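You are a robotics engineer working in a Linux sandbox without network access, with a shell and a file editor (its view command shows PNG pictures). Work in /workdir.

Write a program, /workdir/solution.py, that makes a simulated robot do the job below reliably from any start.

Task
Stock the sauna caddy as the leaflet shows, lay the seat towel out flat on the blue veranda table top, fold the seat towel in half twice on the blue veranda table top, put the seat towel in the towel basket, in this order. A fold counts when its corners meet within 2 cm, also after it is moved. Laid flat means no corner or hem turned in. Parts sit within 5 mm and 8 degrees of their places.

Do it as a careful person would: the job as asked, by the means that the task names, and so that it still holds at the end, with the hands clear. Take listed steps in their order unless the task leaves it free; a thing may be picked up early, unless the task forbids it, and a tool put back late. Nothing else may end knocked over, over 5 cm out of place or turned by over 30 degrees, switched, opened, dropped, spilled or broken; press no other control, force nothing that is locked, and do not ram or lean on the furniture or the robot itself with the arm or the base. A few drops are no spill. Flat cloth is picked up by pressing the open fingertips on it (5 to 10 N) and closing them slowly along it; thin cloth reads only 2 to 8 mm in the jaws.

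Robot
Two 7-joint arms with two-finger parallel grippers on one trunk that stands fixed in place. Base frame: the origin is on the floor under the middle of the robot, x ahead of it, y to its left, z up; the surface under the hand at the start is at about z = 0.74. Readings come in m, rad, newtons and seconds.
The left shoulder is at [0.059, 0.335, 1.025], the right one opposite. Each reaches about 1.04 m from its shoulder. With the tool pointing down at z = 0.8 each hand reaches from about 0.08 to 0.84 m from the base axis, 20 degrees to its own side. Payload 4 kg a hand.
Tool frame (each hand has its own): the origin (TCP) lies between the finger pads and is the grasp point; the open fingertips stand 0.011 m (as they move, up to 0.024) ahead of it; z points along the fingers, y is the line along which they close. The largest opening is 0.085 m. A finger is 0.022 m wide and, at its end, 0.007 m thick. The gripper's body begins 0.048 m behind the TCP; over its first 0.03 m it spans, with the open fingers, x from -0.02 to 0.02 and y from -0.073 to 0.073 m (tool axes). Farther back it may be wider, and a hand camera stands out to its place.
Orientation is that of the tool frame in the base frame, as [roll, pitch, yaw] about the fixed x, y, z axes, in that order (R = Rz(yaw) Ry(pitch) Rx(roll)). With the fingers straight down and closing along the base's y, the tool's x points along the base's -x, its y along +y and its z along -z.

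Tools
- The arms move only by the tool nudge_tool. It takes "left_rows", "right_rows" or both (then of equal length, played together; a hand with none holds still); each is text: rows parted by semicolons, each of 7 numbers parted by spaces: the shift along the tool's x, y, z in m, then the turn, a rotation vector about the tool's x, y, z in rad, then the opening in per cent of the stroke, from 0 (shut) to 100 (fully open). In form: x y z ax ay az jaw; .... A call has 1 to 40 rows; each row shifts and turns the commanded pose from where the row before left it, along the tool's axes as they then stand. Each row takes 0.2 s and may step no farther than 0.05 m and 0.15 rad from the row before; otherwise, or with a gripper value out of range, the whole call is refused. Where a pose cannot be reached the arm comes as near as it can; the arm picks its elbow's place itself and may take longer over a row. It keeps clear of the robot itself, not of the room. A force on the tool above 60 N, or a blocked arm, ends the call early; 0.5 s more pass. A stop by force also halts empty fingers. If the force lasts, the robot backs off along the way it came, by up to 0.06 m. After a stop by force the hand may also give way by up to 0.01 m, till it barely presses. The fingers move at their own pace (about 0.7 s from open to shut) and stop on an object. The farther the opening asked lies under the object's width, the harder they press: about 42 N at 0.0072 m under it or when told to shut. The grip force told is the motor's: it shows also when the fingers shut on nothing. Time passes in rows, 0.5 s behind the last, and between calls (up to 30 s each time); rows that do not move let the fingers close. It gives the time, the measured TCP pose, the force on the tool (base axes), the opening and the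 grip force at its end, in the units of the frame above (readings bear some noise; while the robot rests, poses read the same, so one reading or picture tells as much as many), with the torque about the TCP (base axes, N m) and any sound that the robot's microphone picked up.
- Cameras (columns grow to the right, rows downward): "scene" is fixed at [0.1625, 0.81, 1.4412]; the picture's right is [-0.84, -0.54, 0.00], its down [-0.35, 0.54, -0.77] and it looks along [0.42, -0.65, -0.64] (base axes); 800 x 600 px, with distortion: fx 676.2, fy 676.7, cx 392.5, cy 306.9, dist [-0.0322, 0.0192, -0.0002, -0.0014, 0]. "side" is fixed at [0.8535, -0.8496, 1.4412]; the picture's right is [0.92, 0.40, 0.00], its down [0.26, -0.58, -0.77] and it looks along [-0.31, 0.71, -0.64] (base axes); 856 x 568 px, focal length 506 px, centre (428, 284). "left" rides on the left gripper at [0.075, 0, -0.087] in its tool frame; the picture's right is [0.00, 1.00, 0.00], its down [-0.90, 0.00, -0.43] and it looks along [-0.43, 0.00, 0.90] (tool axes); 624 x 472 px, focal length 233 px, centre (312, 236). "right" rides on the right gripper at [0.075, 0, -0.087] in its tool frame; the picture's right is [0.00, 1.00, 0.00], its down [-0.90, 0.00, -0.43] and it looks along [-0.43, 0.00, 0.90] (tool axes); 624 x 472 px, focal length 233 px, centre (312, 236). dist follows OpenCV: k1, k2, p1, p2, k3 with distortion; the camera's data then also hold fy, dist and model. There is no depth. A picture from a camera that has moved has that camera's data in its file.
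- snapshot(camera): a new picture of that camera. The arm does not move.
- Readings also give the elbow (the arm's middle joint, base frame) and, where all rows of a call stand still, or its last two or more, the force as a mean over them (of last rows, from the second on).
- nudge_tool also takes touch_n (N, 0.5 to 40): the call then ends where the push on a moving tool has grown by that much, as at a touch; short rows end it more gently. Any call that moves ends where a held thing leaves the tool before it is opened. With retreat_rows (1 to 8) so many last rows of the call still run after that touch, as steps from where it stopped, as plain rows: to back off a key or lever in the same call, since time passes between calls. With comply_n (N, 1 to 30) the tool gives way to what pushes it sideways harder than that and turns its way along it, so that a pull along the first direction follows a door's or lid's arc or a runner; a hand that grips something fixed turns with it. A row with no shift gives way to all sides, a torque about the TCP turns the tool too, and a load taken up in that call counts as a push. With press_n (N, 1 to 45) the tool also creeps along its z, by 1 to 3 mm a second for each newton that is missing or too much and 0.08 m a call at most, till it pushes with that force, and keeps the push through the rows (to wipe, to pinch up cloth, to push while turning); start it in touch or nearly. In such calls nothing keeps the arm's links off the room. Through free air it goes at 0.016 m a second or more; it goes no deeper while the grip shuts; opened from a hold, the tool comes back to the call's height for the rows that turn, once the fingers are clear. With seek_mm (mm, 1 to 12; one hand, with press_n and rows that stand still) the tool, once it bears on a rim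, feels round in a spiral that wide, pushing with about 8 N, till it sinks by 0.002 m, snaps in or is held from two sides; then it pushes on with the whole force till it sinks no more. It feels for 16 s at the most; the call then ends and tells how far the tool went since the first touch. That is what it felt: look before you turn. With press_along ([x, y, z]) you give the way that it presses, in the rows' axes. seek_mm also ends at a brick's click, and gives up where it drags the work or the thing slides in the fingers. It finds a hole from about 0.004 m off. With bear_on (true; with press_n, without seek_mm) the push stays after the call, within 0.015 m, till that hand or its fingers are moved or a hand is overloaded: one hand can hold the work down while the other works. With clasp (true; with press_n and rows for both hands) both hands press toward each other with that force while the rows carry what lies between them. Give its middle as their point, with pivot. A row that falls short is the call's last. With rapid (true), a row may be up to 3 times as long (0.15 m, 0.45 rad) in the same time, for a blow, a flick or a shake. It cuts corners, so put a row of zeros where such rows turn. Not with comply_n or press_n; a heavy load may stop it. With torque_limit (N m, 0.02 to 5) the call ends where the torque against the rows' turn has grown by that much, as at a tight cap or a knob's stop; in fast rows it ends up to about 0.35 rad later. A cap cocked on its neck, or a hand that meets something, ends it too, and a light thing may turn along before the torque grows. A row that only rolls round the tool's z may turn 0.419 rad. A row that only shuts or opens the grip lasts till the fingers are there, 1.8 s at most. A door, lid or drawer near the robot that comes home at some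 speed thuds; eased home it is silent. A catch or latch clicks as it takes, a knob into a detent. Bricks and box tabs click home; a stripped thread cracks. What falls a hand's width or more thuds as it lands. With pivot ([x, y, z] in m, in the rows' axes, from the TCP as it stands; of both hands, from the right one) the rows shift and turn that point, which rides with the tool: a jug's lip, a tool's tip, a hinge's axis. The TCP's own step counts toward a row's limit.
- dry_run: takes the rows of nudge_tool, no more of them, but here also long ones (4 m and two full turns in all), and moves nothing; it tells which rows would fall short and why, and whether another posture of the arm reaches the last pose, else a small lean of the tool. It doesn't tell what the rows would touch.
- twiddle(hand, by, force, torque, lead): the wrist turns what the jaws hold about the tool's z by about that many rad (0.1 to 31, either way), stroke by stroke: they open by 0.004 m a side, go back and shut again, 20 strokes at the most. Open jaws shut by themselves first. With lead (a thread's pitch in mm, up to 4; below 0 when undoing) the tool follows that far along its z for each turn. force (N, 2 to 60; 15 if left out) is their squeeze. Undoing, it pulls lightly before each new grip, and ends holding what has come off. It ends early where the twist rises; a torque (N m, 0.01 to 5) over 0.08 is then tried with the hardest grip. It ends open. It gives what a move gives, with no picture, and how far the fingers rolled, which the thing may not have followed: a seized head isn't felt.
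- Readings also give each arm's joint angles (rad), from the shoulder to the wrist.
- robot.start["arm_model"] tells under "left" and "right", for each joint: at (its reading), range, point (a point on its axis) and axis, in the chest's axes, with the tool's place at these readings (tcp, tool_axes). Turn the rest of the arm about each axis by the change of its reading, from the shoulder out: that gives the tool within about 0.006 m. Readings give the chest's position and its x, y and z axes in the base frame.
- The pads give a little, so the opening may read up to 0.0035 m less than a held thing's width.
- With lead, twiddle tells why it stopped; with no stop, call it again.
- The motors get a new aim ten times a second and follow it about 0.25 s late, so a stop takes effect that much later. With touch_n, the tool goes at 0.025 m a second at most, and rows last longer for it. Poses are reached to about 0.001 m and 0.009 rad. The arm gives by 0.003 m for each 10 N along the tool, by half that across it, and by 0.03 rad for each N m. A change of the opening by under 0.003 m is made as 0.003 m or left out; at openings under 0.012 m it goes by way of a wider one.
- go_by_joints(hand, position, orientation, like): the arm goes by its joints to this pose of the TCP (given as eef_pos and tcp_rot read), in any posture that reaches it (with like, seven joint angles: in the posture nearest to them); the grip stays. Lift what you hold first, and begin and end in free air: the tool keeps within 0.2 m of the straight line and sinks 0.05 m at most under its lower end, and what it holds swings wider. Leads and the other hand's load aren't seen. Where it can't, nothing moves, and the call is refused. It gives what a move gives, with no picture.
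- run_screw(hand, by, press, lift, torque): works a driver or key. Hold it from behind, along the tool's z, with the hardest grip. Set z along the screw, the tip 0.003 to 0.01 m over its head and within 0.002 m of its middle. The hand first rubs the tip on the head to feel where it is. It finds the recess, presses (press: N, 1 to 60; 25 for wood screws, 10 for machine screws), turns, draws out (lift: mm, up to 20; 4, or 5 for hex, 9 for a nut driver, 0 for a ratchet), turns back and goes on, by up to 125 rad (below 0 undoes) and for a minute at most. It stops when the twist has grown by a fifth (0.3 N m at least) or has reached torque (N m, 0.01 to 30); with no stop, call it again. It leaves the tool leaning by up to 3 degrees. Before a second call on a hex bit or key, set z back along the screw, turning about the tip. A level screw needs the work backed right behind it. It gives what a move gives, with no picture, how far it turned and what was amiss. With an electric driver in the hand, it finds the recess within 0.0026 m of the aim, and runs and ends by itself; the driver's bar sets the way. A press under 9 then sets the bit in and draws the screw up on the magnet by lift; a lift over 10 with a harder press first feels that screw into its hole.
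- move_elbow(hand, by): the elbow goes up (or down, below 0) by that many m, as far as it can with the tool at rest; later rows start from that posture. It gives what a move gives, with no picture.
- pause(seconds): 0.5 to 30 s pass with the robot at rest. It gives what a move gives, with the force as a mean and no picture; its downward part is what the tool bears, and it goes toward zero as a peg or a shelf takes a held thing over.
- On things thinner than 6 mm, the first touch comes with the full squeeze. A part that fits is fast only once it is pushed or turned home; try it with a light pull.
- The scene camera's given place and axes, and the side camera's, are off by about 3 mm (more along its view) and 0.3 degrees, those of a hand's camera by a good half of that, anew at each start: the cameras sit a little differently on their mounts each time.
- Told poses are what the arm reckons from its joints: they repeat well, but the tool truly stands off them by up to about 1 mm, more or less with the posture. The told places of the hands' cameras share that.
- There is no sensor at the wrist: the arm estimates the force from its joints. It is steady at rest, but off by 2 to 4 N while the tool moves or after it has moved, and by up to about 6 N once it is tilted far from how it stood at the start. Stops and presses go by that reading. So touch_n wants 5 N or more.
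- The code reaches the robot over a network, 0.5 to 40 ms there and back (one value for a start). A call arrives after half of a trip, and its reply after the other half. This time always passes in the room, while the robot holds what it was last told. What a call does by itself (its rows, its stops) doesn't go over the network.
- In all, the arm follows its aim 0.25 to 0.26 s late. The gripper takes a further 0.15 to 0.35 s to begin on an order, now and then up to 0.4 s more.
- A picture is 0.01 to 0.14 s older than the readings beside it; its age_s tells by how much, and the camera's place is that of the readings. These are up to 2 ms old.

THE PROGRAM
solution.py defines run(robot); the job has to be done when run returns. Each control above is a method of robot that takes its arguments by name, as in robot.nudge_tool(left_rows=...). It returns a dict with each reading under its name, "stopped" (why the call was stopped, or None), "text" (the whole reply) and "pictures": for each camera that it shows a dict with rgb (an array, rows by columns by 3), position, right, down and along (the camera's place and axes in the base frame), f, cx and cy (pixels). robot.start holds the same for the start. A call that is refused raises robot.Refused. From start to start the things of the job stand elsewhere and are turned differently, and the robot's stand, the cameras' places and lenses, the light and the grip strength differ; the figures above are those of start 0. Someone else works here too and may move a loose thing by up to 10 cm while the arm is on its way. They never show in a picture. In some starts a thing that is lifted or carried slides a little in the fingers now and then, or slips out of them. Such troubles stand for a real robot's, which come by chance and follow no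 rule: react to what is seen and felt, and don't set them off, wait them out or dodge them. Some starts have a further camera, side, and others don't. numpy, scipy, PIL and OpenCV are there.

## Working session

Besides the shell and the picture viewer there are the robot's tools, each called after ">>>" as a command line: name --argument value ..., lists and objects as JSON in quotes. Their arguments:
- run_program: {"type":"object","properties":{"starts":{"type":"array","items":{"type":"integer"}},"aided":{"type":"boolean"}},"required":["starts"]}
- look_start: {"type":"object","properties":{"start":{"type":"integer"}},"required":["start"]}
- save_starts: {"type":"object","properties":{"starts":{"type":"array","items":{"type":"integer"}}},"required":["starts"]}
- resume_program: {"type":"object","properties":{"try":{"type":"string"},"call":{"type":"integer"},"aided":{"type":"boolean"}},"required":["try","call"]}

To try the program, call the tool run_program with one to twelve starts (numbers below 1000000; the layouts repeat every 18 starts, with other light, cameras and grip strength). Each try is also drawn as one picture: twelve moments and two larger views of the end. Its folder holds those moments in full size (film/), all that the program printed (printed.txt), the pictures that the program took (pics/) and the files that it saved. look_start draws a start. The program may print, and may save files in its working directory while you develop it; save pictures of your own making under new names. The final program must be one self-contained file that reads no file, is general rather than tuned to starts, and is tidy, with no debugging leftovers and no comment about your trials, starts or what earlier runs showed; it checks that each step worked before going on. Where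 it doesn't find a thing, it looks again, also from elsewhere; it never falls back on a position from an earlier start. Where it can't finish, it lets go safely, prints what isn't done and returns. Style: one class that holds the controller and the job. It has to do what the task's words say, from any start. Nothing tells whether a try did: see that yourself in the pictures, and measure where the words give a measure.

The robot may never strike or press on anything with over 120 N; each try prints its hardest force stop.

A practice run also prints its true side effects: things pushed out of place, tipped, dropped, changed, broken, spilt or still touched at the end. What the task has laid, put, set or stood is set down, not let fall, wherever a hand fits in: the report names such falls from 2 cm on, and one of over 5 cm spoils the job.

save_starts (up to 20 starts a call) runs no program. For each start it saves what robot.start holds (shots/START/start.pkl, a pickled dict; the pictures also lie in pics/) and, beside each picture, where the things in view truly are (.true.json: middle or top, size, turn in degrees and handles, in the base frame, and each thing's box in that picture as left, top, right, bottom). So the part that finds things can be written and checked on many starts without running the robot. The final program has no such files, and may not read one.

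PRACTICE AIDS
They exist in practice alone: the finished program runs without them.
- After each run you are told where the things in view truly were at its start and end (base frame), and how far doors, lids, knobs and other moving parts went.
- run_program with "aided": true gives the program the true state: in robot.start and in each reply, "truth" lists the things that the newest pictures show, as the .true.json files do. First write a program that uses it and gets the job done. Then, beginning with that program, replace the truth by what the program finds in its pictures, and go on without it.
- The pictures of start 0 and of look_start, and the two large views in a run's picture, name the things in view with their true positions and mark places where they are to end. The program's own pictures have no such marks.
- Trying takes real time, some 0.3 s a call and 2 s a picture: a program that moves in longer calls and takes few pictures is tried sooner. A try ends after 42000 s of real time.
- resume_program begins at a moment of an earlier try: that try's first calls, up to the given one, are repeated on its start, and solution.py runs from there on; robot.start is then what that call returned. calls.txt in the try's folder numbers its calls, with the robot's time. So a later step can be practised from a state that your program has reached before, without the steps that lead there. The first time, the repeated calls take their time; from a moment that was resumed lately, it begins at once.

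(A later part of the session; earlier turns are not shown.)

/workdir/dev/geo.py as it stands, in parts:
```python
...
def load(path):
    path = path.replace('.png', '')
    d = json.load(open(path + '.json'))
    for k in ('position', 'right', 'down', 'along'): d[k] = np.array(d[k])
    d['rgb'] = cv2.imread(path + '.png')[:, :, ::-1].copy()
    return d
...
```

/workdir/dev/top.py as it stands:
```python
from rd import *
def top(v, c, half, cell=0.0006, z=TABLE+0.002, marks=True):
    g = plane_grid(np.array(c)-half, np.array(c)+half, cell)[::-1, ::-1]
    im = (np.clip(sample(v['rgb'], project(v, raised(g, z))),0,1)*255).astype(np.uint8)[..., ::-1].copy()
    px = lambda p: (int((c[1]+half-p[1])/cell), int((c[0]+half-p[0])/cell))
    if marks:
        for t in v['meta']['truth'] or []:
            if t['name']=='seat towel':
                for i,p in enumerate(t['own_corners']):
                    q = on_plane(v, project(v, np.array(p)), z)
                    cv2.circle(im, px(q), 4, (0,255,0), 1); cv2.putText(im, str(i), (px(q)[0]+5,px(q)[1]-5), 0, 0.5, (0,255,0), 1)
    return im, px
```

```bash
cd /workdir/dev; cat ex.py; cat rounds.py; cat story.py; python story.py '084*' | cut -c1-420; python - <<'E'
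import pickle
L=pickle.load(open('layouts.pkl','rb'))
print(type(L), len(L)); 
k=list(L)[0] if isinstance(L,dict) else 0
print(L[k])
E
```

```text
from res import *
def counter():
    import fcntl
    with open('/workdir/dev/count.txt', 'r+') as f:
        fcntl.flock(f, fcntl.LOCK_EX); k = int(f.read()); f.seek(0); f.truncate(); f.write(str(k + 1)); f.flush()
    return k
def squeeze(j, poses, final, depth=0.0035, drift=(0.0, 0.0), touch=True):
    """press and close to a final gap"""
    closing = {}
    for hand, pose in poses.items():
        if touch: j.go(hand, pose._replace(z=pose.z - 0.008), touch_n=6)
        level = j.tool(hand)[0][2] - depth if touch else pose.z
        gaps = np.linspace(pose.gap, final, 2 + int((pose.gap - final) / 0.0055))
        sag = np.array([tip_reach(g) for g in gaps]); levels = level + 0.85 * np.r_[0, sag[:-1] - sag[0]]
        shut = np.r_[0, pose.gap - gaps[:-1]]
        closing[hand] = [pose._replace(x=pose.x + 0.001 * (k % 2) + drift[0] * d, y=pose.y + drift[1] * d, z=z, gap=gap) for k, (z, gap, d) in enumerate(zip(levels, gaps, shut))]
    j.move(closing, rest=3)
    j.note('squeeze', round(final, 3), [(j.width(h), j.state[h + '_ft_force'][2]) for h in poses])
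    return {h: p[-1] for h, p in closing.items()}
def ease(j, last, top=0.02):
    j.move({h: [p._replace(z=p.z + rise) for rise in np.geomspace(0.0015, top, 9)] for h, p in last.items()}, rest=1)
    j.note('eased', [j.width(h) for h in last])
def pressed(j, poses, final, force=7, drift=0.0):
    """touch, then close under a steady push"""
    for hand, pose in poses.items(): j.go(hand, pose._replace(z=pose.z - 0.008), touch_n=6)
    gap = next(iter(poses.values())).gap
    gaps = np.r_[np.linspace(gap, final, 2 + int((gap - final) / 0.007)), final, final]
    j.state = j.robot.nudge_tool(**{h + '_rows': '; '.join(f'{0.001 * (-1) ** k} 0 0 0 0 0 {100 * g / STROKE:.1f}' for k, g in enumerate(gaps)) for h in poses}, press_n=force)
    j.note('pressed', final, [(j.width(h), j.state[h + '_ft_force'][2]) for h in poses])
    for h in poses: j.resync(h); j.goal[h] = j.goal[h]._replace(gap=final)
    return {h: j.goal[h] for h in poses}
def leaned(j, hold, gap, lean):
    """hands at a hold, leaning toward -y about the fingertips"""
    out = {}
    for h, p in j.hands_at(hold, gap).items():
        q = p._replace(roll=lean * np.sign(np.cos(p.yaw))); shift = tip_reach(gap) * (tool_axes(p)[:, 2] - tool_axes(q)[:, 2])
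        out[h] = Pose(*(q[:3] + shift + (gap / 2 + 0.007) * abs(np.sin(lean)) * UP), *q[3:])
    return out
def along(j, steps, **k):
    P = [leaned(j, *s) for s in steps]; j.hold = steps[-1][0]
    return j.move({h: [p[h] for p in P] for h in SIDE}, **k)
def tilted_at(j, hold, gap, tilt):
    """hands at a hold with the fingers pointing a little along the horizontal vector tilt (its length is the angle)"""
    out = {}
    for h, p in j.hands_at(hold, gap).items():
        a = np.linalg.norm(tilt); axes = Rotation.from_rotvec(np.cross(-UP, raised(tilt, 0.0))).as_matrix() @ tool_axes(p)
        yaw, pitch, roll = Rotation.from_matrix(axes * [-1, 1, -1]).as_euler('ZYX')
        low = lambda A: np.abs(A[2, :2]) @ (0.011, gap / 2 + 0.007)
        shift = tip_reach(gap) * (tool_axes(p)[:, 2] - axes[:, 2]) + (low(axes) - low(tool_axes(p))) * UP
        out[h] = Pose(*(p[:3] + shift), p.yaw + wrap(yaw - p.yaw), -pitch, roll, gap)
    return out
def path(j, steps, **k):
    P = [tilted_at(j, *s) for s in steps]; j.hold = steps[-1][0]
    return j.move({h: [p[h] for p in P] for h in SIDE}, **k)
def spread(c):
    return int(1000 * cdist(c, c).max())
def quarter(j, tag):
    corners = j.lies_as(j.see_towel(j.site, 1.0), np.array(TOWEL) / 2, 0.06, 0.07); j.note('==', tag, spread(j.true_corners(tag))); return corners
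def edge_pinch(j, a, b, inward, d, tilt, inset=0.014, beyond=0.012, depth=0.0035):
    """a: right end, b: left end"""
    way = unit(b - a); gap = d + beyond; mid = (d - beyond) / 2 * inward
    grip = hold_between(*raised([b - inset * way + mid, a + inset * way + mid], 0.0))
    j.note('twist', j.choose_twist([grip], gap), j.twist)
    def pinch(poses, press=True):
        tilted = tilted_at(j, grip, gap, tilt * inward)
        j.move({h: [p._replace(z=p.z + 0.02)] for h, p in tilted.items()}); j.peek('right')
        last = squeeze(j, tilted, d / 2, depth, drift=inward / 2); j.peek('right')
        last = squeeze(j, last, 0.0, drift=inward / 2, touch=False); j.true_corners('p2')
        ease(j, last); j.peek(*SIDE)
        return True
    j.pinch = pinch
    j.pinch_pair(grip, gap)
    j.hold = shifted(j.hold, gap / 2 * inward)
def tip_pose(j, hand, place, lift, yaw, gap, tilt):
    """fingertips' middle over place, lowest point at lift, fingers pointing along the horizontal vector tilt"""
    up = tool_axes(Pose(0, 0, 0, yaw)); axes = Rotation.from_rotvec(np.cross(-UP, raised(np.array(tilt, float), 0.0))).as_matrix() @ up
    y, pitch, roll = Rotation.from_matrix(axes * [-1, 1, -1]).as_euler('ZYX')
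    tips = raised(place, TABLE + lift + np.abs(axes[2, :2]) @ (0.011, gap / 2 + 0.007))
    return Pose(*(tips - tip_reach(gap) * axes[:, 2]), yaw + wrap(y - yaw), -pitch, roll, gap)
def sides(j):
    c = j.lies_as(j.see_towel(j.site, 1.05), (TOWEL[1], TOWEL[0] / 2), 0.03, 0.04); j.true_corners('half')
    return [sorted(side, key=lambda p: p[0]) for side in np.split(c[np.argsort(c[:, 1])], 2)]
def line(ends, depth, lift, inset=0.016):
    way = unit(ends[1] - ends[0]); off = depth * leftward(way)
    return hold_between(*raised([ends[0] + inset * way + off, ends[1] - inset * way + off], lift))
"""top views of the logged towel states: rounds.py cols size run[:first-last] ..."""
from top import *
import re
cols,size=int(sys.argv[1]),int(sys.argv[2]); ims=[]
for a in sys.argv[3:]:
    d,_,span=a.partition(':'); r=Run(d); log=open(r.d+'/log.txt').read(); row=[]
    lo,hi=map(int,span.split('-')) if span else (0,999)
    for i in re.findall(r'v(\d+) .* T round',log)[1:]:
        if lo<=int(i)<=hi and int(i)<len(r.meta):
            v=r.view(int(i)); t=[t for t in v['meta']['truth'] if t['name']=='seat towel']
            if not t: continue
            half=0.27
            im,px=top(v,np.array(t[0]['centre'][:2]),half,2*half/size)
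            cv2.putText(im,f"{d.split('start')[1]} v{i} {t[0]['lies_open']}",(3,15),0,0.5,(0,255,255),1); row.append(im)
    ims+=row
mont(ims,'/workdir/v/a.png',cols,size,size)
"""one line per step of a whole try"""
import sys, re, glob, numpy as np
for pat in sys.argv[1:]:
  for d in sorted(glob.glob('/workdir/runs/'+pat), key=lambda d:(d[:17],int(d.split('start')[1]))):
    out=[]; 
    for l in open(d+'/log.txt'):
        if m:=re.search(r'v(\d+) .* T round open (\S+) top \S+ (.*)',l):
            c=np.array(eval(m[3])); s=np.linalg.norm(np.roll(c,-1,0)[:,:2]-c[:,:2],axis=1)
            out.append(f'v{m[1]}:{m[2]}'+(f"({round(1000*max((0.432,0.332,0.432,0.332)-s))})" if float(m[2])>0.9 else ''))
        elif m:=re.search(r'STEP (\w+)',l): out.append(m[1].upper() if m[1]!='spread' else '')
        elif m:=re.search(r'\] hems \[\]',l): out.append('heap')
        elif m:=re.search(r'LAY (\w)\w+ (\w)\w+ \[\s*(\S+)\s+(\S+)\] (\S+)',l): out.append(m[1]+m[2].upper()+('s' if m[5]=='0.43' else '+' if m[3][0]!='-' else '-'))
        elif 'T kite' in l: out.append('k')
        elif m:=re.search(r'span (\d\.\d\d)',l): out.append(m[1])
        elif 'no room' in l: out.append('#') if out[-1]!='#' else 0
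        elif 'held thing left' in l: out.append('SLIP')
        elif 'STOP' in l: out.append('STOP')
        elif 'out of reach' in l: out.append('R')
        elif 'hung False' in l: out.append('lost')
        elif m:=re.search(r'== (\w+) (\d+|\[.*?\])',l): out.append(f'<{m[2]}>')
        elif 'Traceback' in l: out.append('CRASH')
        elif 'SETBACK' in l: out.append('setback')
        elif m:=re.search(r'VAR (.*)',l): out.append(re.sub(r"[{}' ]|[A-Z0-9]+':",'',m[1]))
        if m:=re.search(r' r(\d+)\]',l): t=m[1]
    print(d.split('/')[-1],f'r{t}',' '.join(o for o in out if o))
084_start18 r3083 False,0.07 v42:0.27 heap R k 0.41 v48:0.36 cKs v53:0.79 # k 0.40 v59:0.54 cF+ v62:0.56 cF+ v65:0.57 cF+ v68:0.58 heap k 0.39 v75:0.53 cKs v80:0.86 gF- v85:0.79 gF- v90:0.96(56) SMOOTH v99:0.98(27) # gKs v104:0.96(67) SMOOTH v113:0.98(24) FIRST
084_start19 r2264 False,0.055 v42:0.27 heap R k 0.33 k 0.47 v50:0.62 cKs v55:0.85 gF- v60:0.99(5) SMOOTH v69:1.0(5) FIRST v78:0.51 <[ 9. 17.]> SECOND v80:0.5 <[10. 19.]> SECOND v82:0.51 <[10. 17.]> SECOND v84:0.51 <[10. 16.]> SECOND v86:0.51 <[10. 15.]> SECOND v88:0.51 <[10. 14.]> SECOND v90:0.51 <[10. 12.]> SECOND v92:0.51 <[10. 12.]> SECOND v94:0.51 <[10. 11.]> SECOND
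084_start21 r3648 True,0.055 v42:0.27 heap k 0.35 k 0.39 v51:0.5 heap SLIP v53:0.26 heap k 0.28 k 0.35 k 0.41 v65:0.75 gKs v70:0.91(32) SMOOTH v79:0.91(32) gF+ v84:0.89 gK- v89:1.0(16) SMOOTH v98:1.0(7) FIRST v107:0.55 cF- SLIP v110:0.55 cF- v115:0.57 cF- v120:0.99(33) SMOOTH v129:0.99(8) FIRST
084_start23 r2070 False,0.055 setback R v48:0.27 heap k 0.40 v54:0.41 cKs v59:0.95(23) SMOOTH v68:0.98(6) FIRST v77:0.51 <[10. 22.]> SECOND v79:0.5 <[10. 42.]> SECOND v81:0.5 <[10. 41.]> SECOND v86:0.24 <62> STOW <56>
084_start25 r2469 True,0.07 v42:0.27 heap k 0.38 v48:0.47 cKs v53:0.93(116) SMOOTH v62:0.95(89) gKs v67:0.98(31) SMOOTH v76:0.99(32) gF+ v81:0.98(35) SMOOTH v90:0.98(17) gK- v95:0.98(17) SMOOTH v104:0.98(12) gKs v109:1.0(12) SMOOTH v118:1.0(12) gF+ v123:0.89 gK- v128:0.96(38) SMOOTH
084_start26 r3262 False,0.07 v42:0.27 heap k SLIP 0.35 k 0.39 v51:0.51 heap k 0.46 v57:0.57 cF+ v62:0.87 gF+ v67:0.97(43) SMOOTH v76:0.98(31) gKs v81:0.97(21) SMOOTH v90:0.99(19) # gF+ v95:0.88 gF+ v100:0.89 gF+ v105:0.9 gKs v110:0.87 gF- v115:0.9 gF- v120:0.98(16) SMOOTH
084_start27 r3154 False,0.07 setback SLIP setback v54:0.27 heap k 0.35 k 0.46 v62:0.5 cKs v67:0.91(75) gF+ v72:0.88 gF+ v77:0.9 SMOOTH v86:0.91(52) gF+ v91:0.89 gF+ v96:0.8 gF+ v101:0.78 gF+ v106:0.86 gF+ v111:0.88 # gF+ v116:0.87 gF+ v121:0.79 # gF- v126:0.87 # gF-
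084_start30 r2367 True,0.055 v42:0.27 heap k 0.48 v48:0.5 cKs v53:0.92(39) gF- v58:0.9 gK+ v63:0.99(18) SMOOTH v72:0.99(11) FIRST v81:0.51 <[ 6. 22.]> SECOND v86:0.26 <21> STOW v89:0.26 <25> STOW v92:0.25 <55> STOW v95:0.26 <41> STOW <281>
084_start31 r3210 True,0.07 v42:0.27 heap k 0.33 k 0.33 k 0.36 v52:0.36 cF+ v57:0.73 gK- v62:0.96(22) SMOOTH v71:0.97(19) gKs v76:0.99(26) SMOOTH v85:0.99(17) gF+ v90:0.95(69) # gK- v95:0.89 gF- v100:1.0(8) SMOOTH v109:0.99(7) FIRST v118:0.5 <[ 8. 24.]> SECOND v120:0.5 <[ 6. 24.]> SECOND R R R v125:0.27 <19> STOW <13>
084_start32 r568 True,0.07 setback setback setback setback setback setback setback setback setback setback
084_start33 r2455 False,0.055 v42:0.27 heap R k 0.41 v48:0.4 cKs v53:0.95(53) gFs v58:0.97(22) SMOOTH v67:0.98(45) gF- v72:0.96(26) SMOOTH v81:0.96(17) gKs v86:1.0(16) SMOOTH v95:1.0(16) gF+ v100:0.98(22) SMOOTH v109:0.98(15) FIRST v118:0.51 <[ 9. 12.]> SECOND v120:0.5 <[ 7. 12.]> SECOND v122:0.5 <[ 6. 13.]> SECOND
084_start35 r2185 True,0.055 v42:0.27 heap k 0.40 v50:0.52 cKs v55:0.87 gKs v60:0.96(21) SMOOTH v69:0.98(8) FIRST v78:0.51 <[5. 6.]> SECOND v83:0.25 <15> STOW <23>
<class 'dict'> 18
{'caddy': array([0.6235, 0.3961, 4.5895]), 'leaflet': array([ 0.8188,  0.3163, -0.031 ]), 'basket': array([ 0.5893, -0.4182, -0.006 ]), 'front': 0.3730000000000002, 'site': array([ 0.57 , -0.005])}
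```

View /workdir/start0/pics/000_side.png

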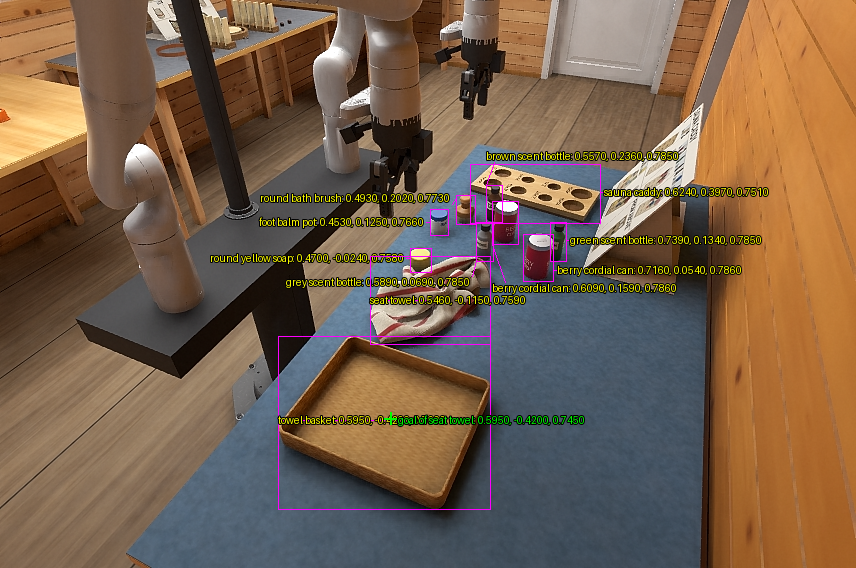

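```bash
cd /workdir/dev; cat res.py; python - <<'E'
import pickle, json, numpy as np
np.set_printoptions(precision=3, suppress=True)
L=pickle.load(open('layouts.pkl','rb'))
for k,v in L.items(): print(k, round(v['front'],3), v['site'], 'leaf', v['leaflet'], 'basket', v['basket'], 'caddy', v['caddy'])
c=json.load(open('/workdir/start0/pics/000_side.json')); print(c)
o=np.array(c['position']); A=np.array([c['right'],c['down'],c['along']])
for p in [(75,320),(178,355),(325,146),(378,178),(240,212)]:
    r=np.array([(p[0]-c['cx'])/c['f'],(p[1]-c['cy'])/c['f'],1])@A
    print(p, o+r*(0.758-o[2])/r[2])
E
```

```text
"""set a job up for a resumed try"""
from devjob import *
import re
class R(Dev):
    DEPTH=0.002; INSET=0.012; GAP=0.04; ROUNDS=6; FOLD_GAP=0.04
    def restore(s, run):
        log = open(f'/workdir/runs/{run}/log.txt').read(); f = lambda t: np.array(t.split(), float)
        m = re.findall(r'calibrated \[(.*?)\] \S+ \[(.*?)\]', log)[-1]
        s.caddy = f(m[0]); s.mount['left'] = f(m[1]) / 1000
        s.leaflet = f(re.findall(r'leaflet \[(.*?)\]', log)[-1]); s.basket = f(re.findall(r'basket \[(.*?)\]', log)[-1])
        s.front = float(re.findall(r'front ([\d.]+)', log)[-1]); s.site = f(re.findall(r'site \[(.*?)\]', log)[-1])
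        s.stocked = list(PARTS)
        s.note('calibrated', s.caddy, 1, s.mount['left'] * 1000); s.note('leaflet', s.leaflet); s.note('front', s.front, 'basket', s.basket); s.note('site', s.site); s.note('STOCKED')
        for h in SIDE:
            s.goal[h] = s.goal[h]._replace(yaw=s.wrist_yaw(h, s.goal[h], s.goal[h].yaw)[0])
    def truth(s):
        return (s.things('seat towel') or [None])[0]
    def tell(s, tag):
        t = s.truth()
        if t: s.note('T', tag, 'open', t['lies_open'], 'top', t['top_z'], t['own_corners'])
    def true_corners(s, tag=None):
        s.robot.snapshot(camera='scene')
        c = np.array(s.truth()['own_corners'])
        if tag: s.note('C', tag, np.round((c - (0, 0, 0.741)) * 1000).astype(int).tolist(), s.truth()['top_z'])
        return c
    def peek(s, *hands):
        for h in hands: s.look(h)
    def side(s, place, way=(0.0, 1.0), hand='right', lean=0.55, lift=0.05):
        way = np.array(way); old = s.goal[hand]
        yaw = s.wrist_yaw(hand, place, bearing(way))[0]
        s.go(hand, s.leaning(hand, place, 0.13, yaw, STROKE), s.leaning(hand, place, lift, yaw, STROKE, lean * way), rest=2); s.look(hand)
        s.go(hand, s.leaning(hand, place, 0.13, yaw, STROKE))
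    def scene(s):
        s.robot.snapshot(camera='scene')
def guard(fn, cls=R):
    def run(robot):
        j = cls(robot)
        try: fn(j)
        except Exception: j.note(traceback.format_exc())
        finally: j.save()
    return run
0 0.373 [ 0.57  -0.005] leaf [ 0.819  0.316 -0.031] basket [ 0.589 -0.418 -0.006] caddy [0.624 0.396 4.59 ]
1 0.322 [ 0.495 -0.06 ] leaf [0.801 0.168 0.021] basket [ 0.614 -0.437  0.021] caddy [0.562 0.389 5.789]
10 0.274 [0.49 0.11] leaf [ 0.727  0.388 -0.029] basket [ 0.552 -0.294 -0.006] caddy [0.497 0.561 4.513]
2 0.244 [0.45  0.015] leaf [0.671 0.288 0.026] basket [ 0.52  -0.407 -0.081] caddy [0.457 0.451 5.025]
3 0.277 [0.54 0.13] leaf [0.734 0.482 0.162] basket [ 0.463 -0.277 -0.001] caddy [0.473 0.561 2.001]
4 0.277 [0.48  0.045] leaf [0.749 0.386 0.024] basket [ 0.485 -0.378 -0.293] caddy [0.492 0.473 1.122]
5 0.322 [0.485 0.03 ] leaf [0.787 0.231 0.034] basket [ 0.479 -0.357  0.059] caddy [0.569 0.392 4.751]
7 0.223 [0.46 0.02] leaf [0.687 0.301 0.091] basket [ 0.504 -0.383  0.054] caddy [0.443 0.398 4.698]
8 0.277 [0.48  0.005] leaf [ 0.72   0.287 -0.126] basket [ 0.469 -0.421 -0.293] caddy [0.51  0.428 4.731]
11 0.274 [0.49  0.025] leaf [ 0.735  0.232 -0.093] basket [ 0.536 -0.425 -0.413] caddy [0.518 0.432 4.735]
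12 0.223 [0.485 0.015] leaf [0.679 0.362 0.039] basket [ 0.497 -0.389  0.227] caddy [0.466 0.406 4.441]
13 0.274 [ 0.48  -0.025] leaf [0.731 0.264 0.069] basket [ 0.439 -0.389 -0.013] caddy [0.47  0.4   3.959]
14 0.274 [0.48 0.11] leaf [0.738 0.447 0.061] basket [ 0.584 -0.29  -0.034] caddy [0.52  0.503 4.886]
15 0.373 [ 0.565 -0.01 ] leaf [ 0.791  0.231 -0.053] basket [ 0.585 -0.402 -0.114] caddy [0.574 0.43  2.276]
16 0.226 [0.44  0.015] leaf [ 0.668  0.267 -0.026] basket [ 0.459 -0.41   0.114] caddy [0.446 0.461 1.583]
17 0.274 [0.48  0.135] leaf [0.736 0.474 0.046] basket [ 0.481 -0.278  0.274] caddy [0.523 0.587 5.553]
6 0.226 [0.445 0.04 ] leaf [0.676 0.413 0.014] basket [ 0.545 -0.382  0.159] caddy [0.452 0.45  4.688]
9 0.325 [0.505 0.03 ] leaf [0.801 0.325 0.029] basket [ 0.507 -0.346 -0.066] caddy [0.528 0.372 4.693]
{'position': [0.8535, -0.8496, 1.4412], 'right': [0.916, 0.4011, 0.0], 'down': [0.2554, -0.5833, -0.771], 'along': [-0.3093, 0.7063, -0.6368], 'f': 506.5, 'cx': 428.0, 'cy': 284.0, 'age_s': 0.12}
(75, 320) [-0.065 -0.469  0.758]
(178, 355) [ 0.188 -0.458  0.758]
(325, 146) [-0.051  0.405  0.758]
(378, 178) [0.202 0.284 0.758]
(240, 212) [-0.035 -0.02   0.758]
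```

```bash
cd /workdir/dev; python rounds.py 8 230 084_start19:0-70 084_start23:0-70 084_start35:0-70 084_start30:0-75 084_start33:0-70 084_start25:0-70 084_start18:0-90
```

```text
(no output)
```

View /workdir/v/a.png

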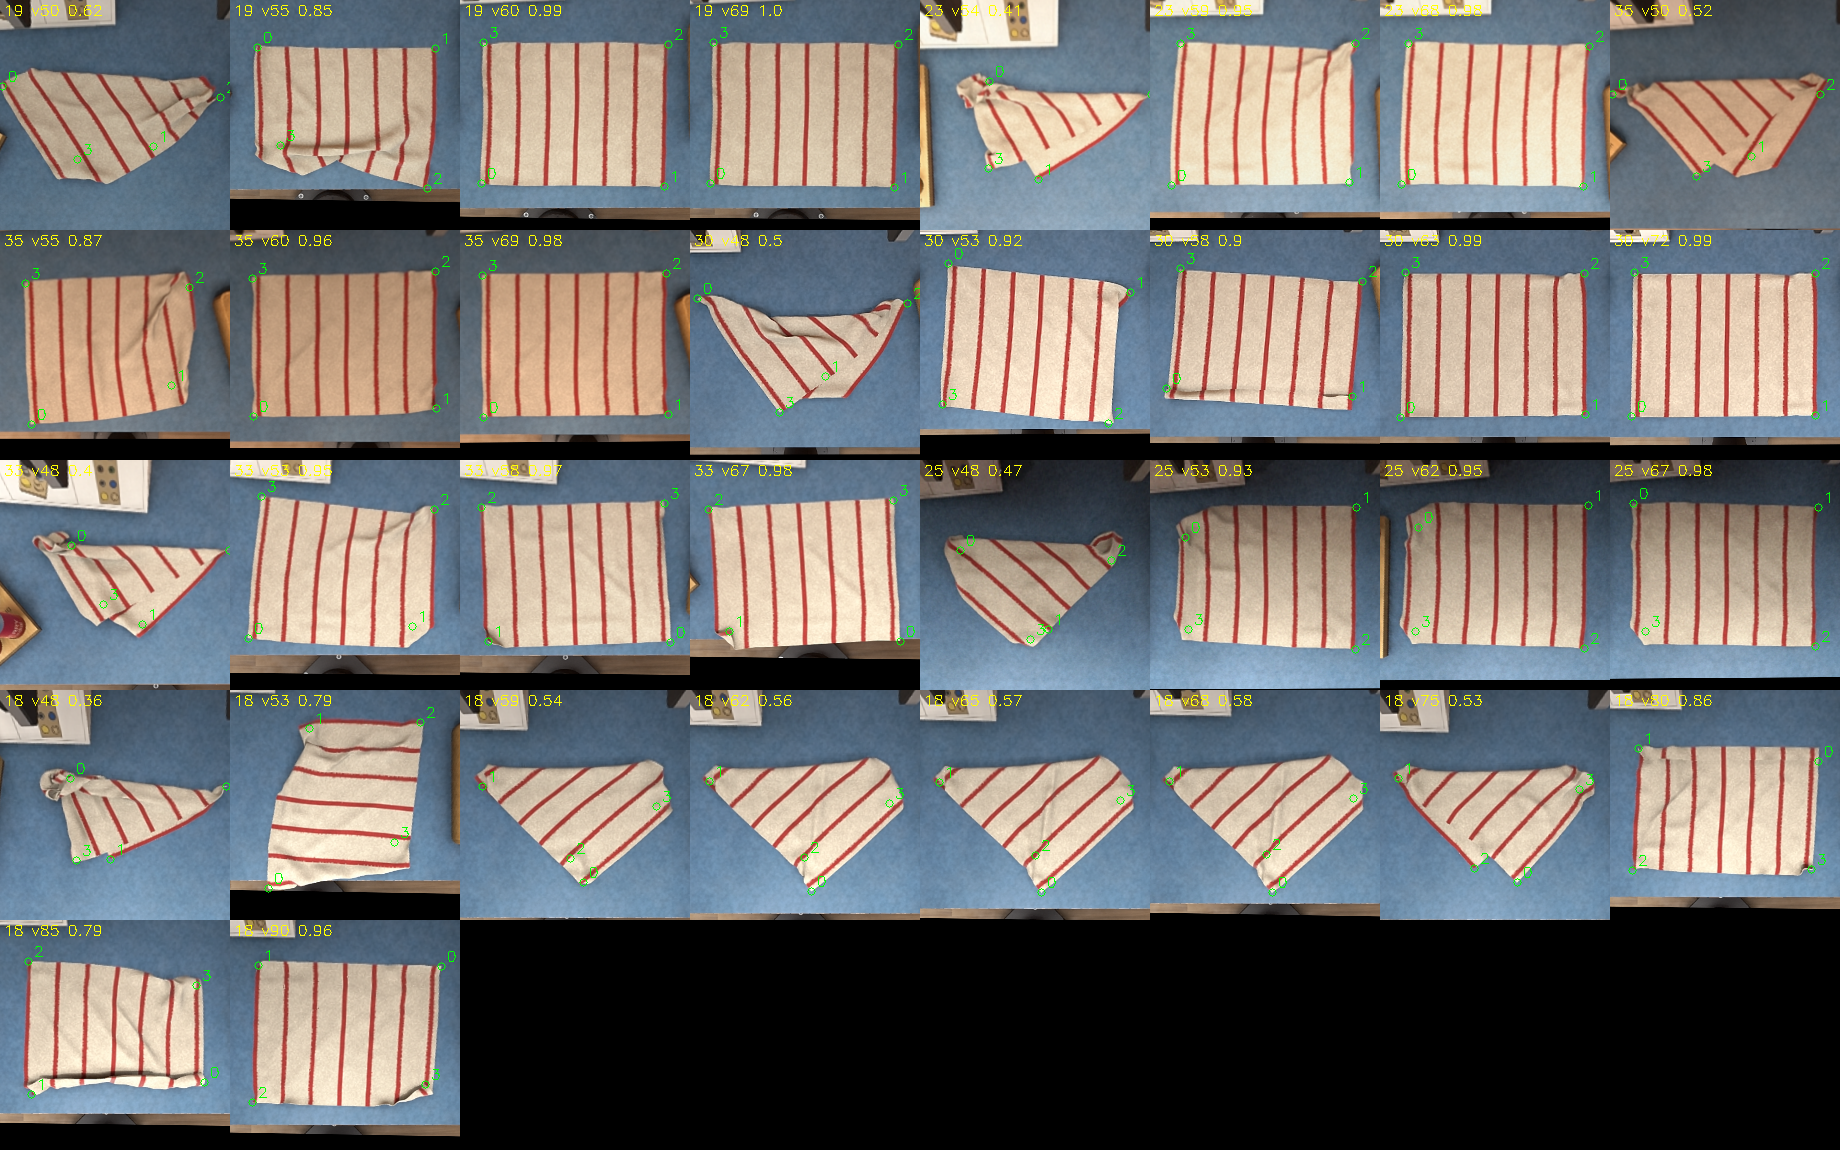

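```bash
cd /workdir/dev; ls ../shots | head -30; ls ../shots/7/pics; python - <<'E'
import cv2, numpy as np, json, glob
ims=[]
for s in (0,7,16):
    for cam in ('scene','side'):
        f=glob.glob(f'/workdir/shots/{s}/pics/*{cam}.png')
        if f: ims.append(cv2.resize(cv2.imread(f[0]),(800,560)))
while len(ims)%2: ims.append(ims[0]*0)
cv2.imwrite('/workdir/v/a.png', np.vstack([np.hstack(ims[i:i+2]) for i in range(0,min(len(ims),4),2)]))
E
```

```text
0
1
10
11
12
13
14
15
16
17
2
3
4
5
6
7
8
9
000_left.json
000_left.png
000_left.true.json
000_right.json
000_right.png
000_right.true.json
000_scene.json
000_scene.png
000_scene.true.json
000_side.json
000_side.png
000_side.true.json
```

View /workdir/v/a.png

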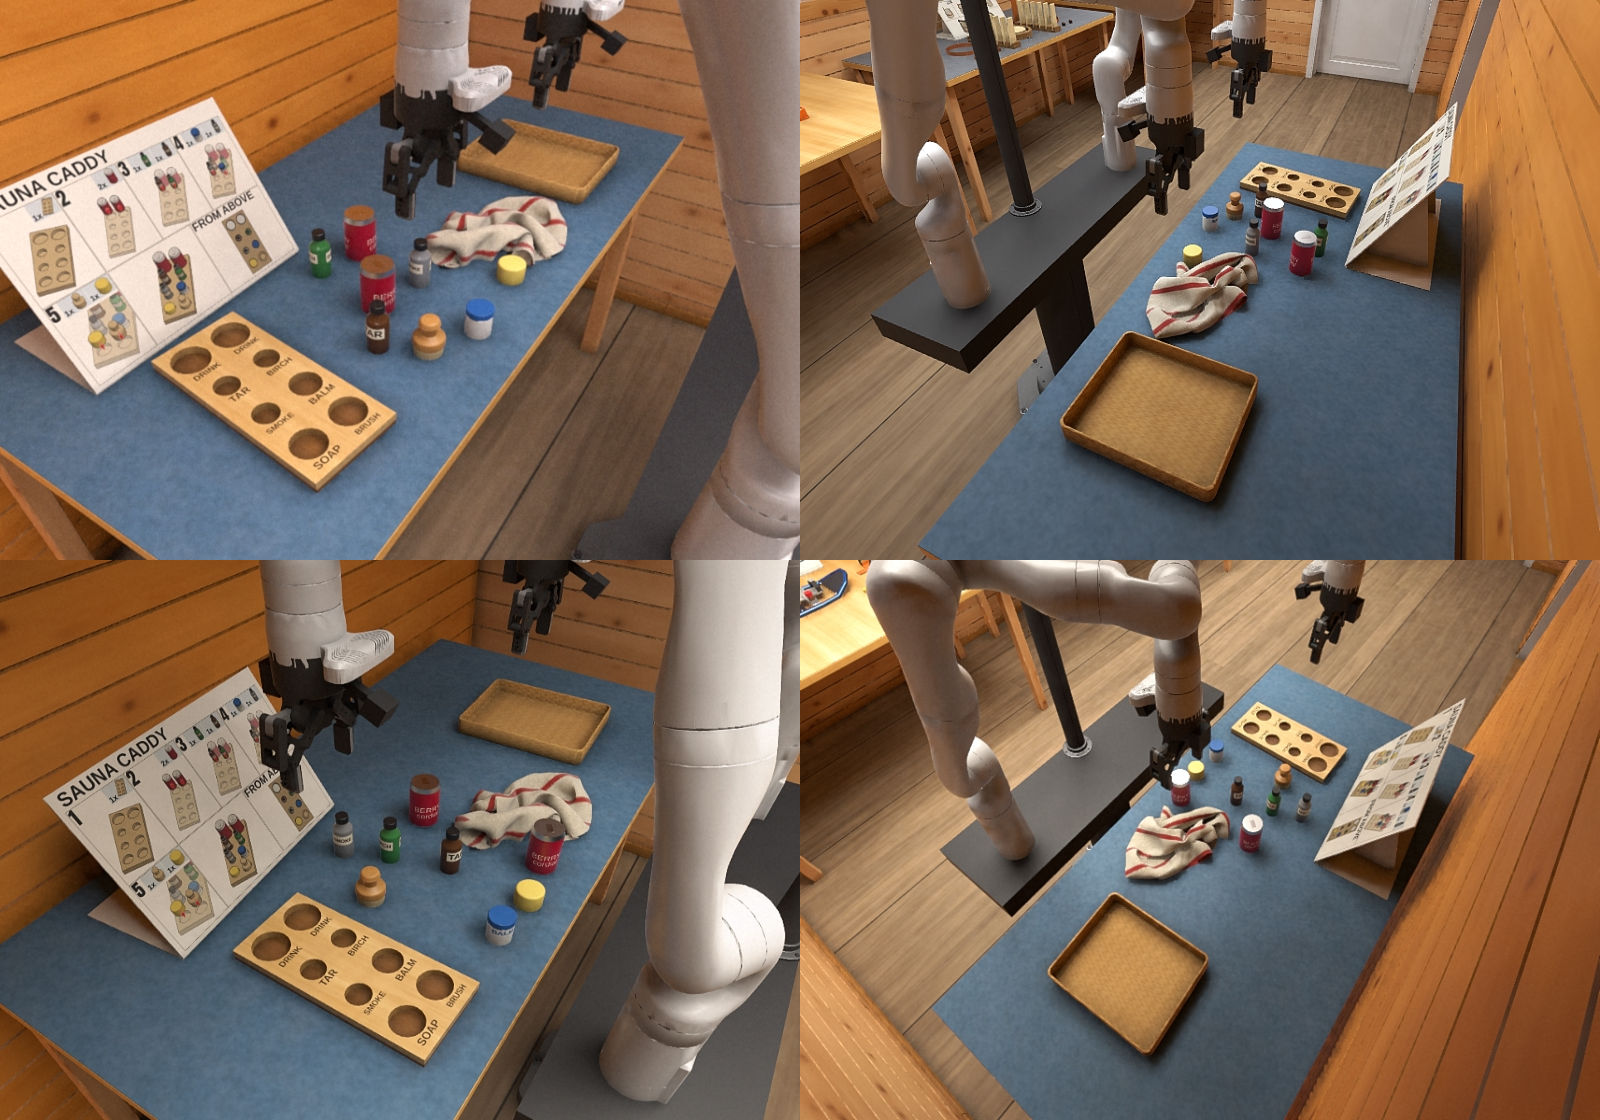

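```bash
cd /workdir/dev; cat > hv.py <<'E'
"""offsets (top - bottom) of the corner pairs of logged halves, and the pinch readings that followed"""
import sys, re, glob, numpy as np
for pat in sys.argv[1:]:
  for d in sorted(glob.glob('/workdir/runs/'+pat), key=lambda d:(d[:17],int(d.split('start')[1]))):
    try: L=open(d+'/log.txt').read().split('\n')
    except: continue
    for i,l in enumerate(L):
        if m:=re.search(r'C half (\[\[.*\]\])',l):
            c=np.array(eval(m[1])); out=[]
            for a,b in ((0,3),(1,2)):
                t,u=(a,b) if c[a,2]>c[b,2] else (b,a)
                out.append((c[a,1],f"{'L' if c[a,1]>c[:,1].mean() else 'R'} top{t} dx{c[t,0]-c[u,0]:+3d} dy{c[t,1]-c[u,1]:+3d} z{c[u,2]:2d}/{c[t,2]:2d}"))
            nxt=' '.join(L[i:i+8]); s=re.search(r'shut \[\((\S+?),',nxt); e=re.search(r'eased \[(\S+?)\]',nxt)
            print(d.split('/')[-1], ' | '.join(o[1] for o in sorted(out,reverse=True)), s and s[1], e and e[1])
E
python hv.py '059*' '06[01]*' '079*' '08*'
```

```text
059_start11 L top3 dx +1 dy -8 z 4/16 | R top2 dx +2 dy +5 z 9/10 0.0086 0.0065
060_start11 L top3 dx +0 dy -6 z 4/11 | R top2 dx +0 dy +7 z 7/ 8 0.0076 0.0047
061_start11 L top3 dx +0 dy -6 z 4/11 | R top2 dx +0 dy +7 z 7/ 8 0.0101 0.004
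079_start11 L top3 dx+66 dy -9 z 4/ 5 | R top1 dx-64 dy -6 z 5/11 0.0065 0.0065
080_start11 L top3 dx +2 dy-13 z 4/14 | R top2 dx +4 dy +7 z 8/ 9 0.0108 0.0104
081_start11 L top3 dx +2 dy-13 z 4/14 | R top2 dx +4 dy +7 z 8/ 9 None None
082_start11 L top3 dx +2 dy-13 z 4/14 | R top2 dx +4 dy +7 z 8/ 9 None None
083_start11 L top3 dx +2 dy-13 z 4/14 | R top2 dx +4 dy +7 z 8/ 9 None None
084_start19 L top0 dx+12 dy+11 z 1/ 4 | R top2 dx +2 dy -6 z 0/ 7 0.0123 None
084_start19 L top3 dx-15 dy-11 z 0/ 0 | R top2 dx +2 dy -7 z 0/ 7 0.0112 None
084_start19 L top3 dx-14 dy -9 z 0/ 0 | R top2 dx +2 dy -7 z 0/ 7 0.0112 None
084_start19 L top3 dx-12 dy-10 z 0/ 0 | R top2 dx +2 dy -7 z 0/ 7 0.0112 None
084_start19 L top3 dx-12 dy -9 z 0/ 0 | R top2 dx +2 dy -7 z 0/ 7 0.0109 None
084_start19 L top3 dx-11 dy -8 z 0/ 0 | R top2 dx +2 dy -7 z 0/ 7 0.0112 None
084_start19 L top3 dx-10 dy -6 z 0/ 0 | R top2 dx +2 dy -7 z 0/ 7 0.0109 None
084_start19 L top3 dx-10 dy -6 z 0/ 0 | R top2 dx +2 dy -7 z 0/ 7 0.0112 None
084_start19 L top3 dx -9 dy -6 z 0/ 0 | R top2 dx +2 dy -7 z 0/ 7 0.0112 None
084_start23 L top3 dx-16 dy-14 z 3/ 8 | R top2 dx +1 dy -2 z 0/10 0.0031 0.0027
084_start23 L top3 dx-24 dy-21 z 0/28 | R top2 dx +1 dy -2 z 0/10 0.0054 0.0027
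084_start23 L top3 dx-21 dy-22 z 0/28 | R top2 dx +1 dy -2 z 0/10 0.0031 0.0031
084_start30 L top3 dx+10 dy-20 z 1/ 2 | R top2 dx -6 dy +1 z 0/ 2 0.0073 0.0067
084_start31 L top2 dx -2 dy -7 z 1/ 3 | R top3 dx+10 dy+13 z 1/18 0.0104 None
084_start31 L top2 dx -3 dy -5 z 0/ 1 | R top3 dx+10 dy+14 z 1/18 0.0065 0.006
084_start33 L top1 dx +5 dy +7 z 6/10 | R top3 dx +0 dy +8 z 2/11 0.0125 None
084_start33 L top2 dx -6 dy -4 z 6/ 6 | R top3 dx +1 dy +8 z 2/11 0.0099 None
084_start33 L top1 dx +5 dy +3 z 5/ 7 | R top3 dx +0 dy +9 z 2/11 0.0103 None
084_start35 L top3 dx -1 dy -4 z 0/ 4 | R top2 dx +1 dy +4 z 2/ 4 0.0085 0.0049
085_start11 L top3 dx +6 dy-14 z 3/23 | R top2 dx -5 dy +8 z 4/ 6 None None
086_start11 L top3 dx -9 dy-25 z 3/20 | R top2 dx -1 dy -3 z 0/ 5 None None
088_start11 L top3 dx-20 dy -7 z 4/13 | R top2 dx +3 dy -2 z 0/ 1 None None
089_start11 L top3 dx -1 dy -6 z 6/16 | R top1 dx+10 dy-13 z 2/ 4 None 0.0029
```

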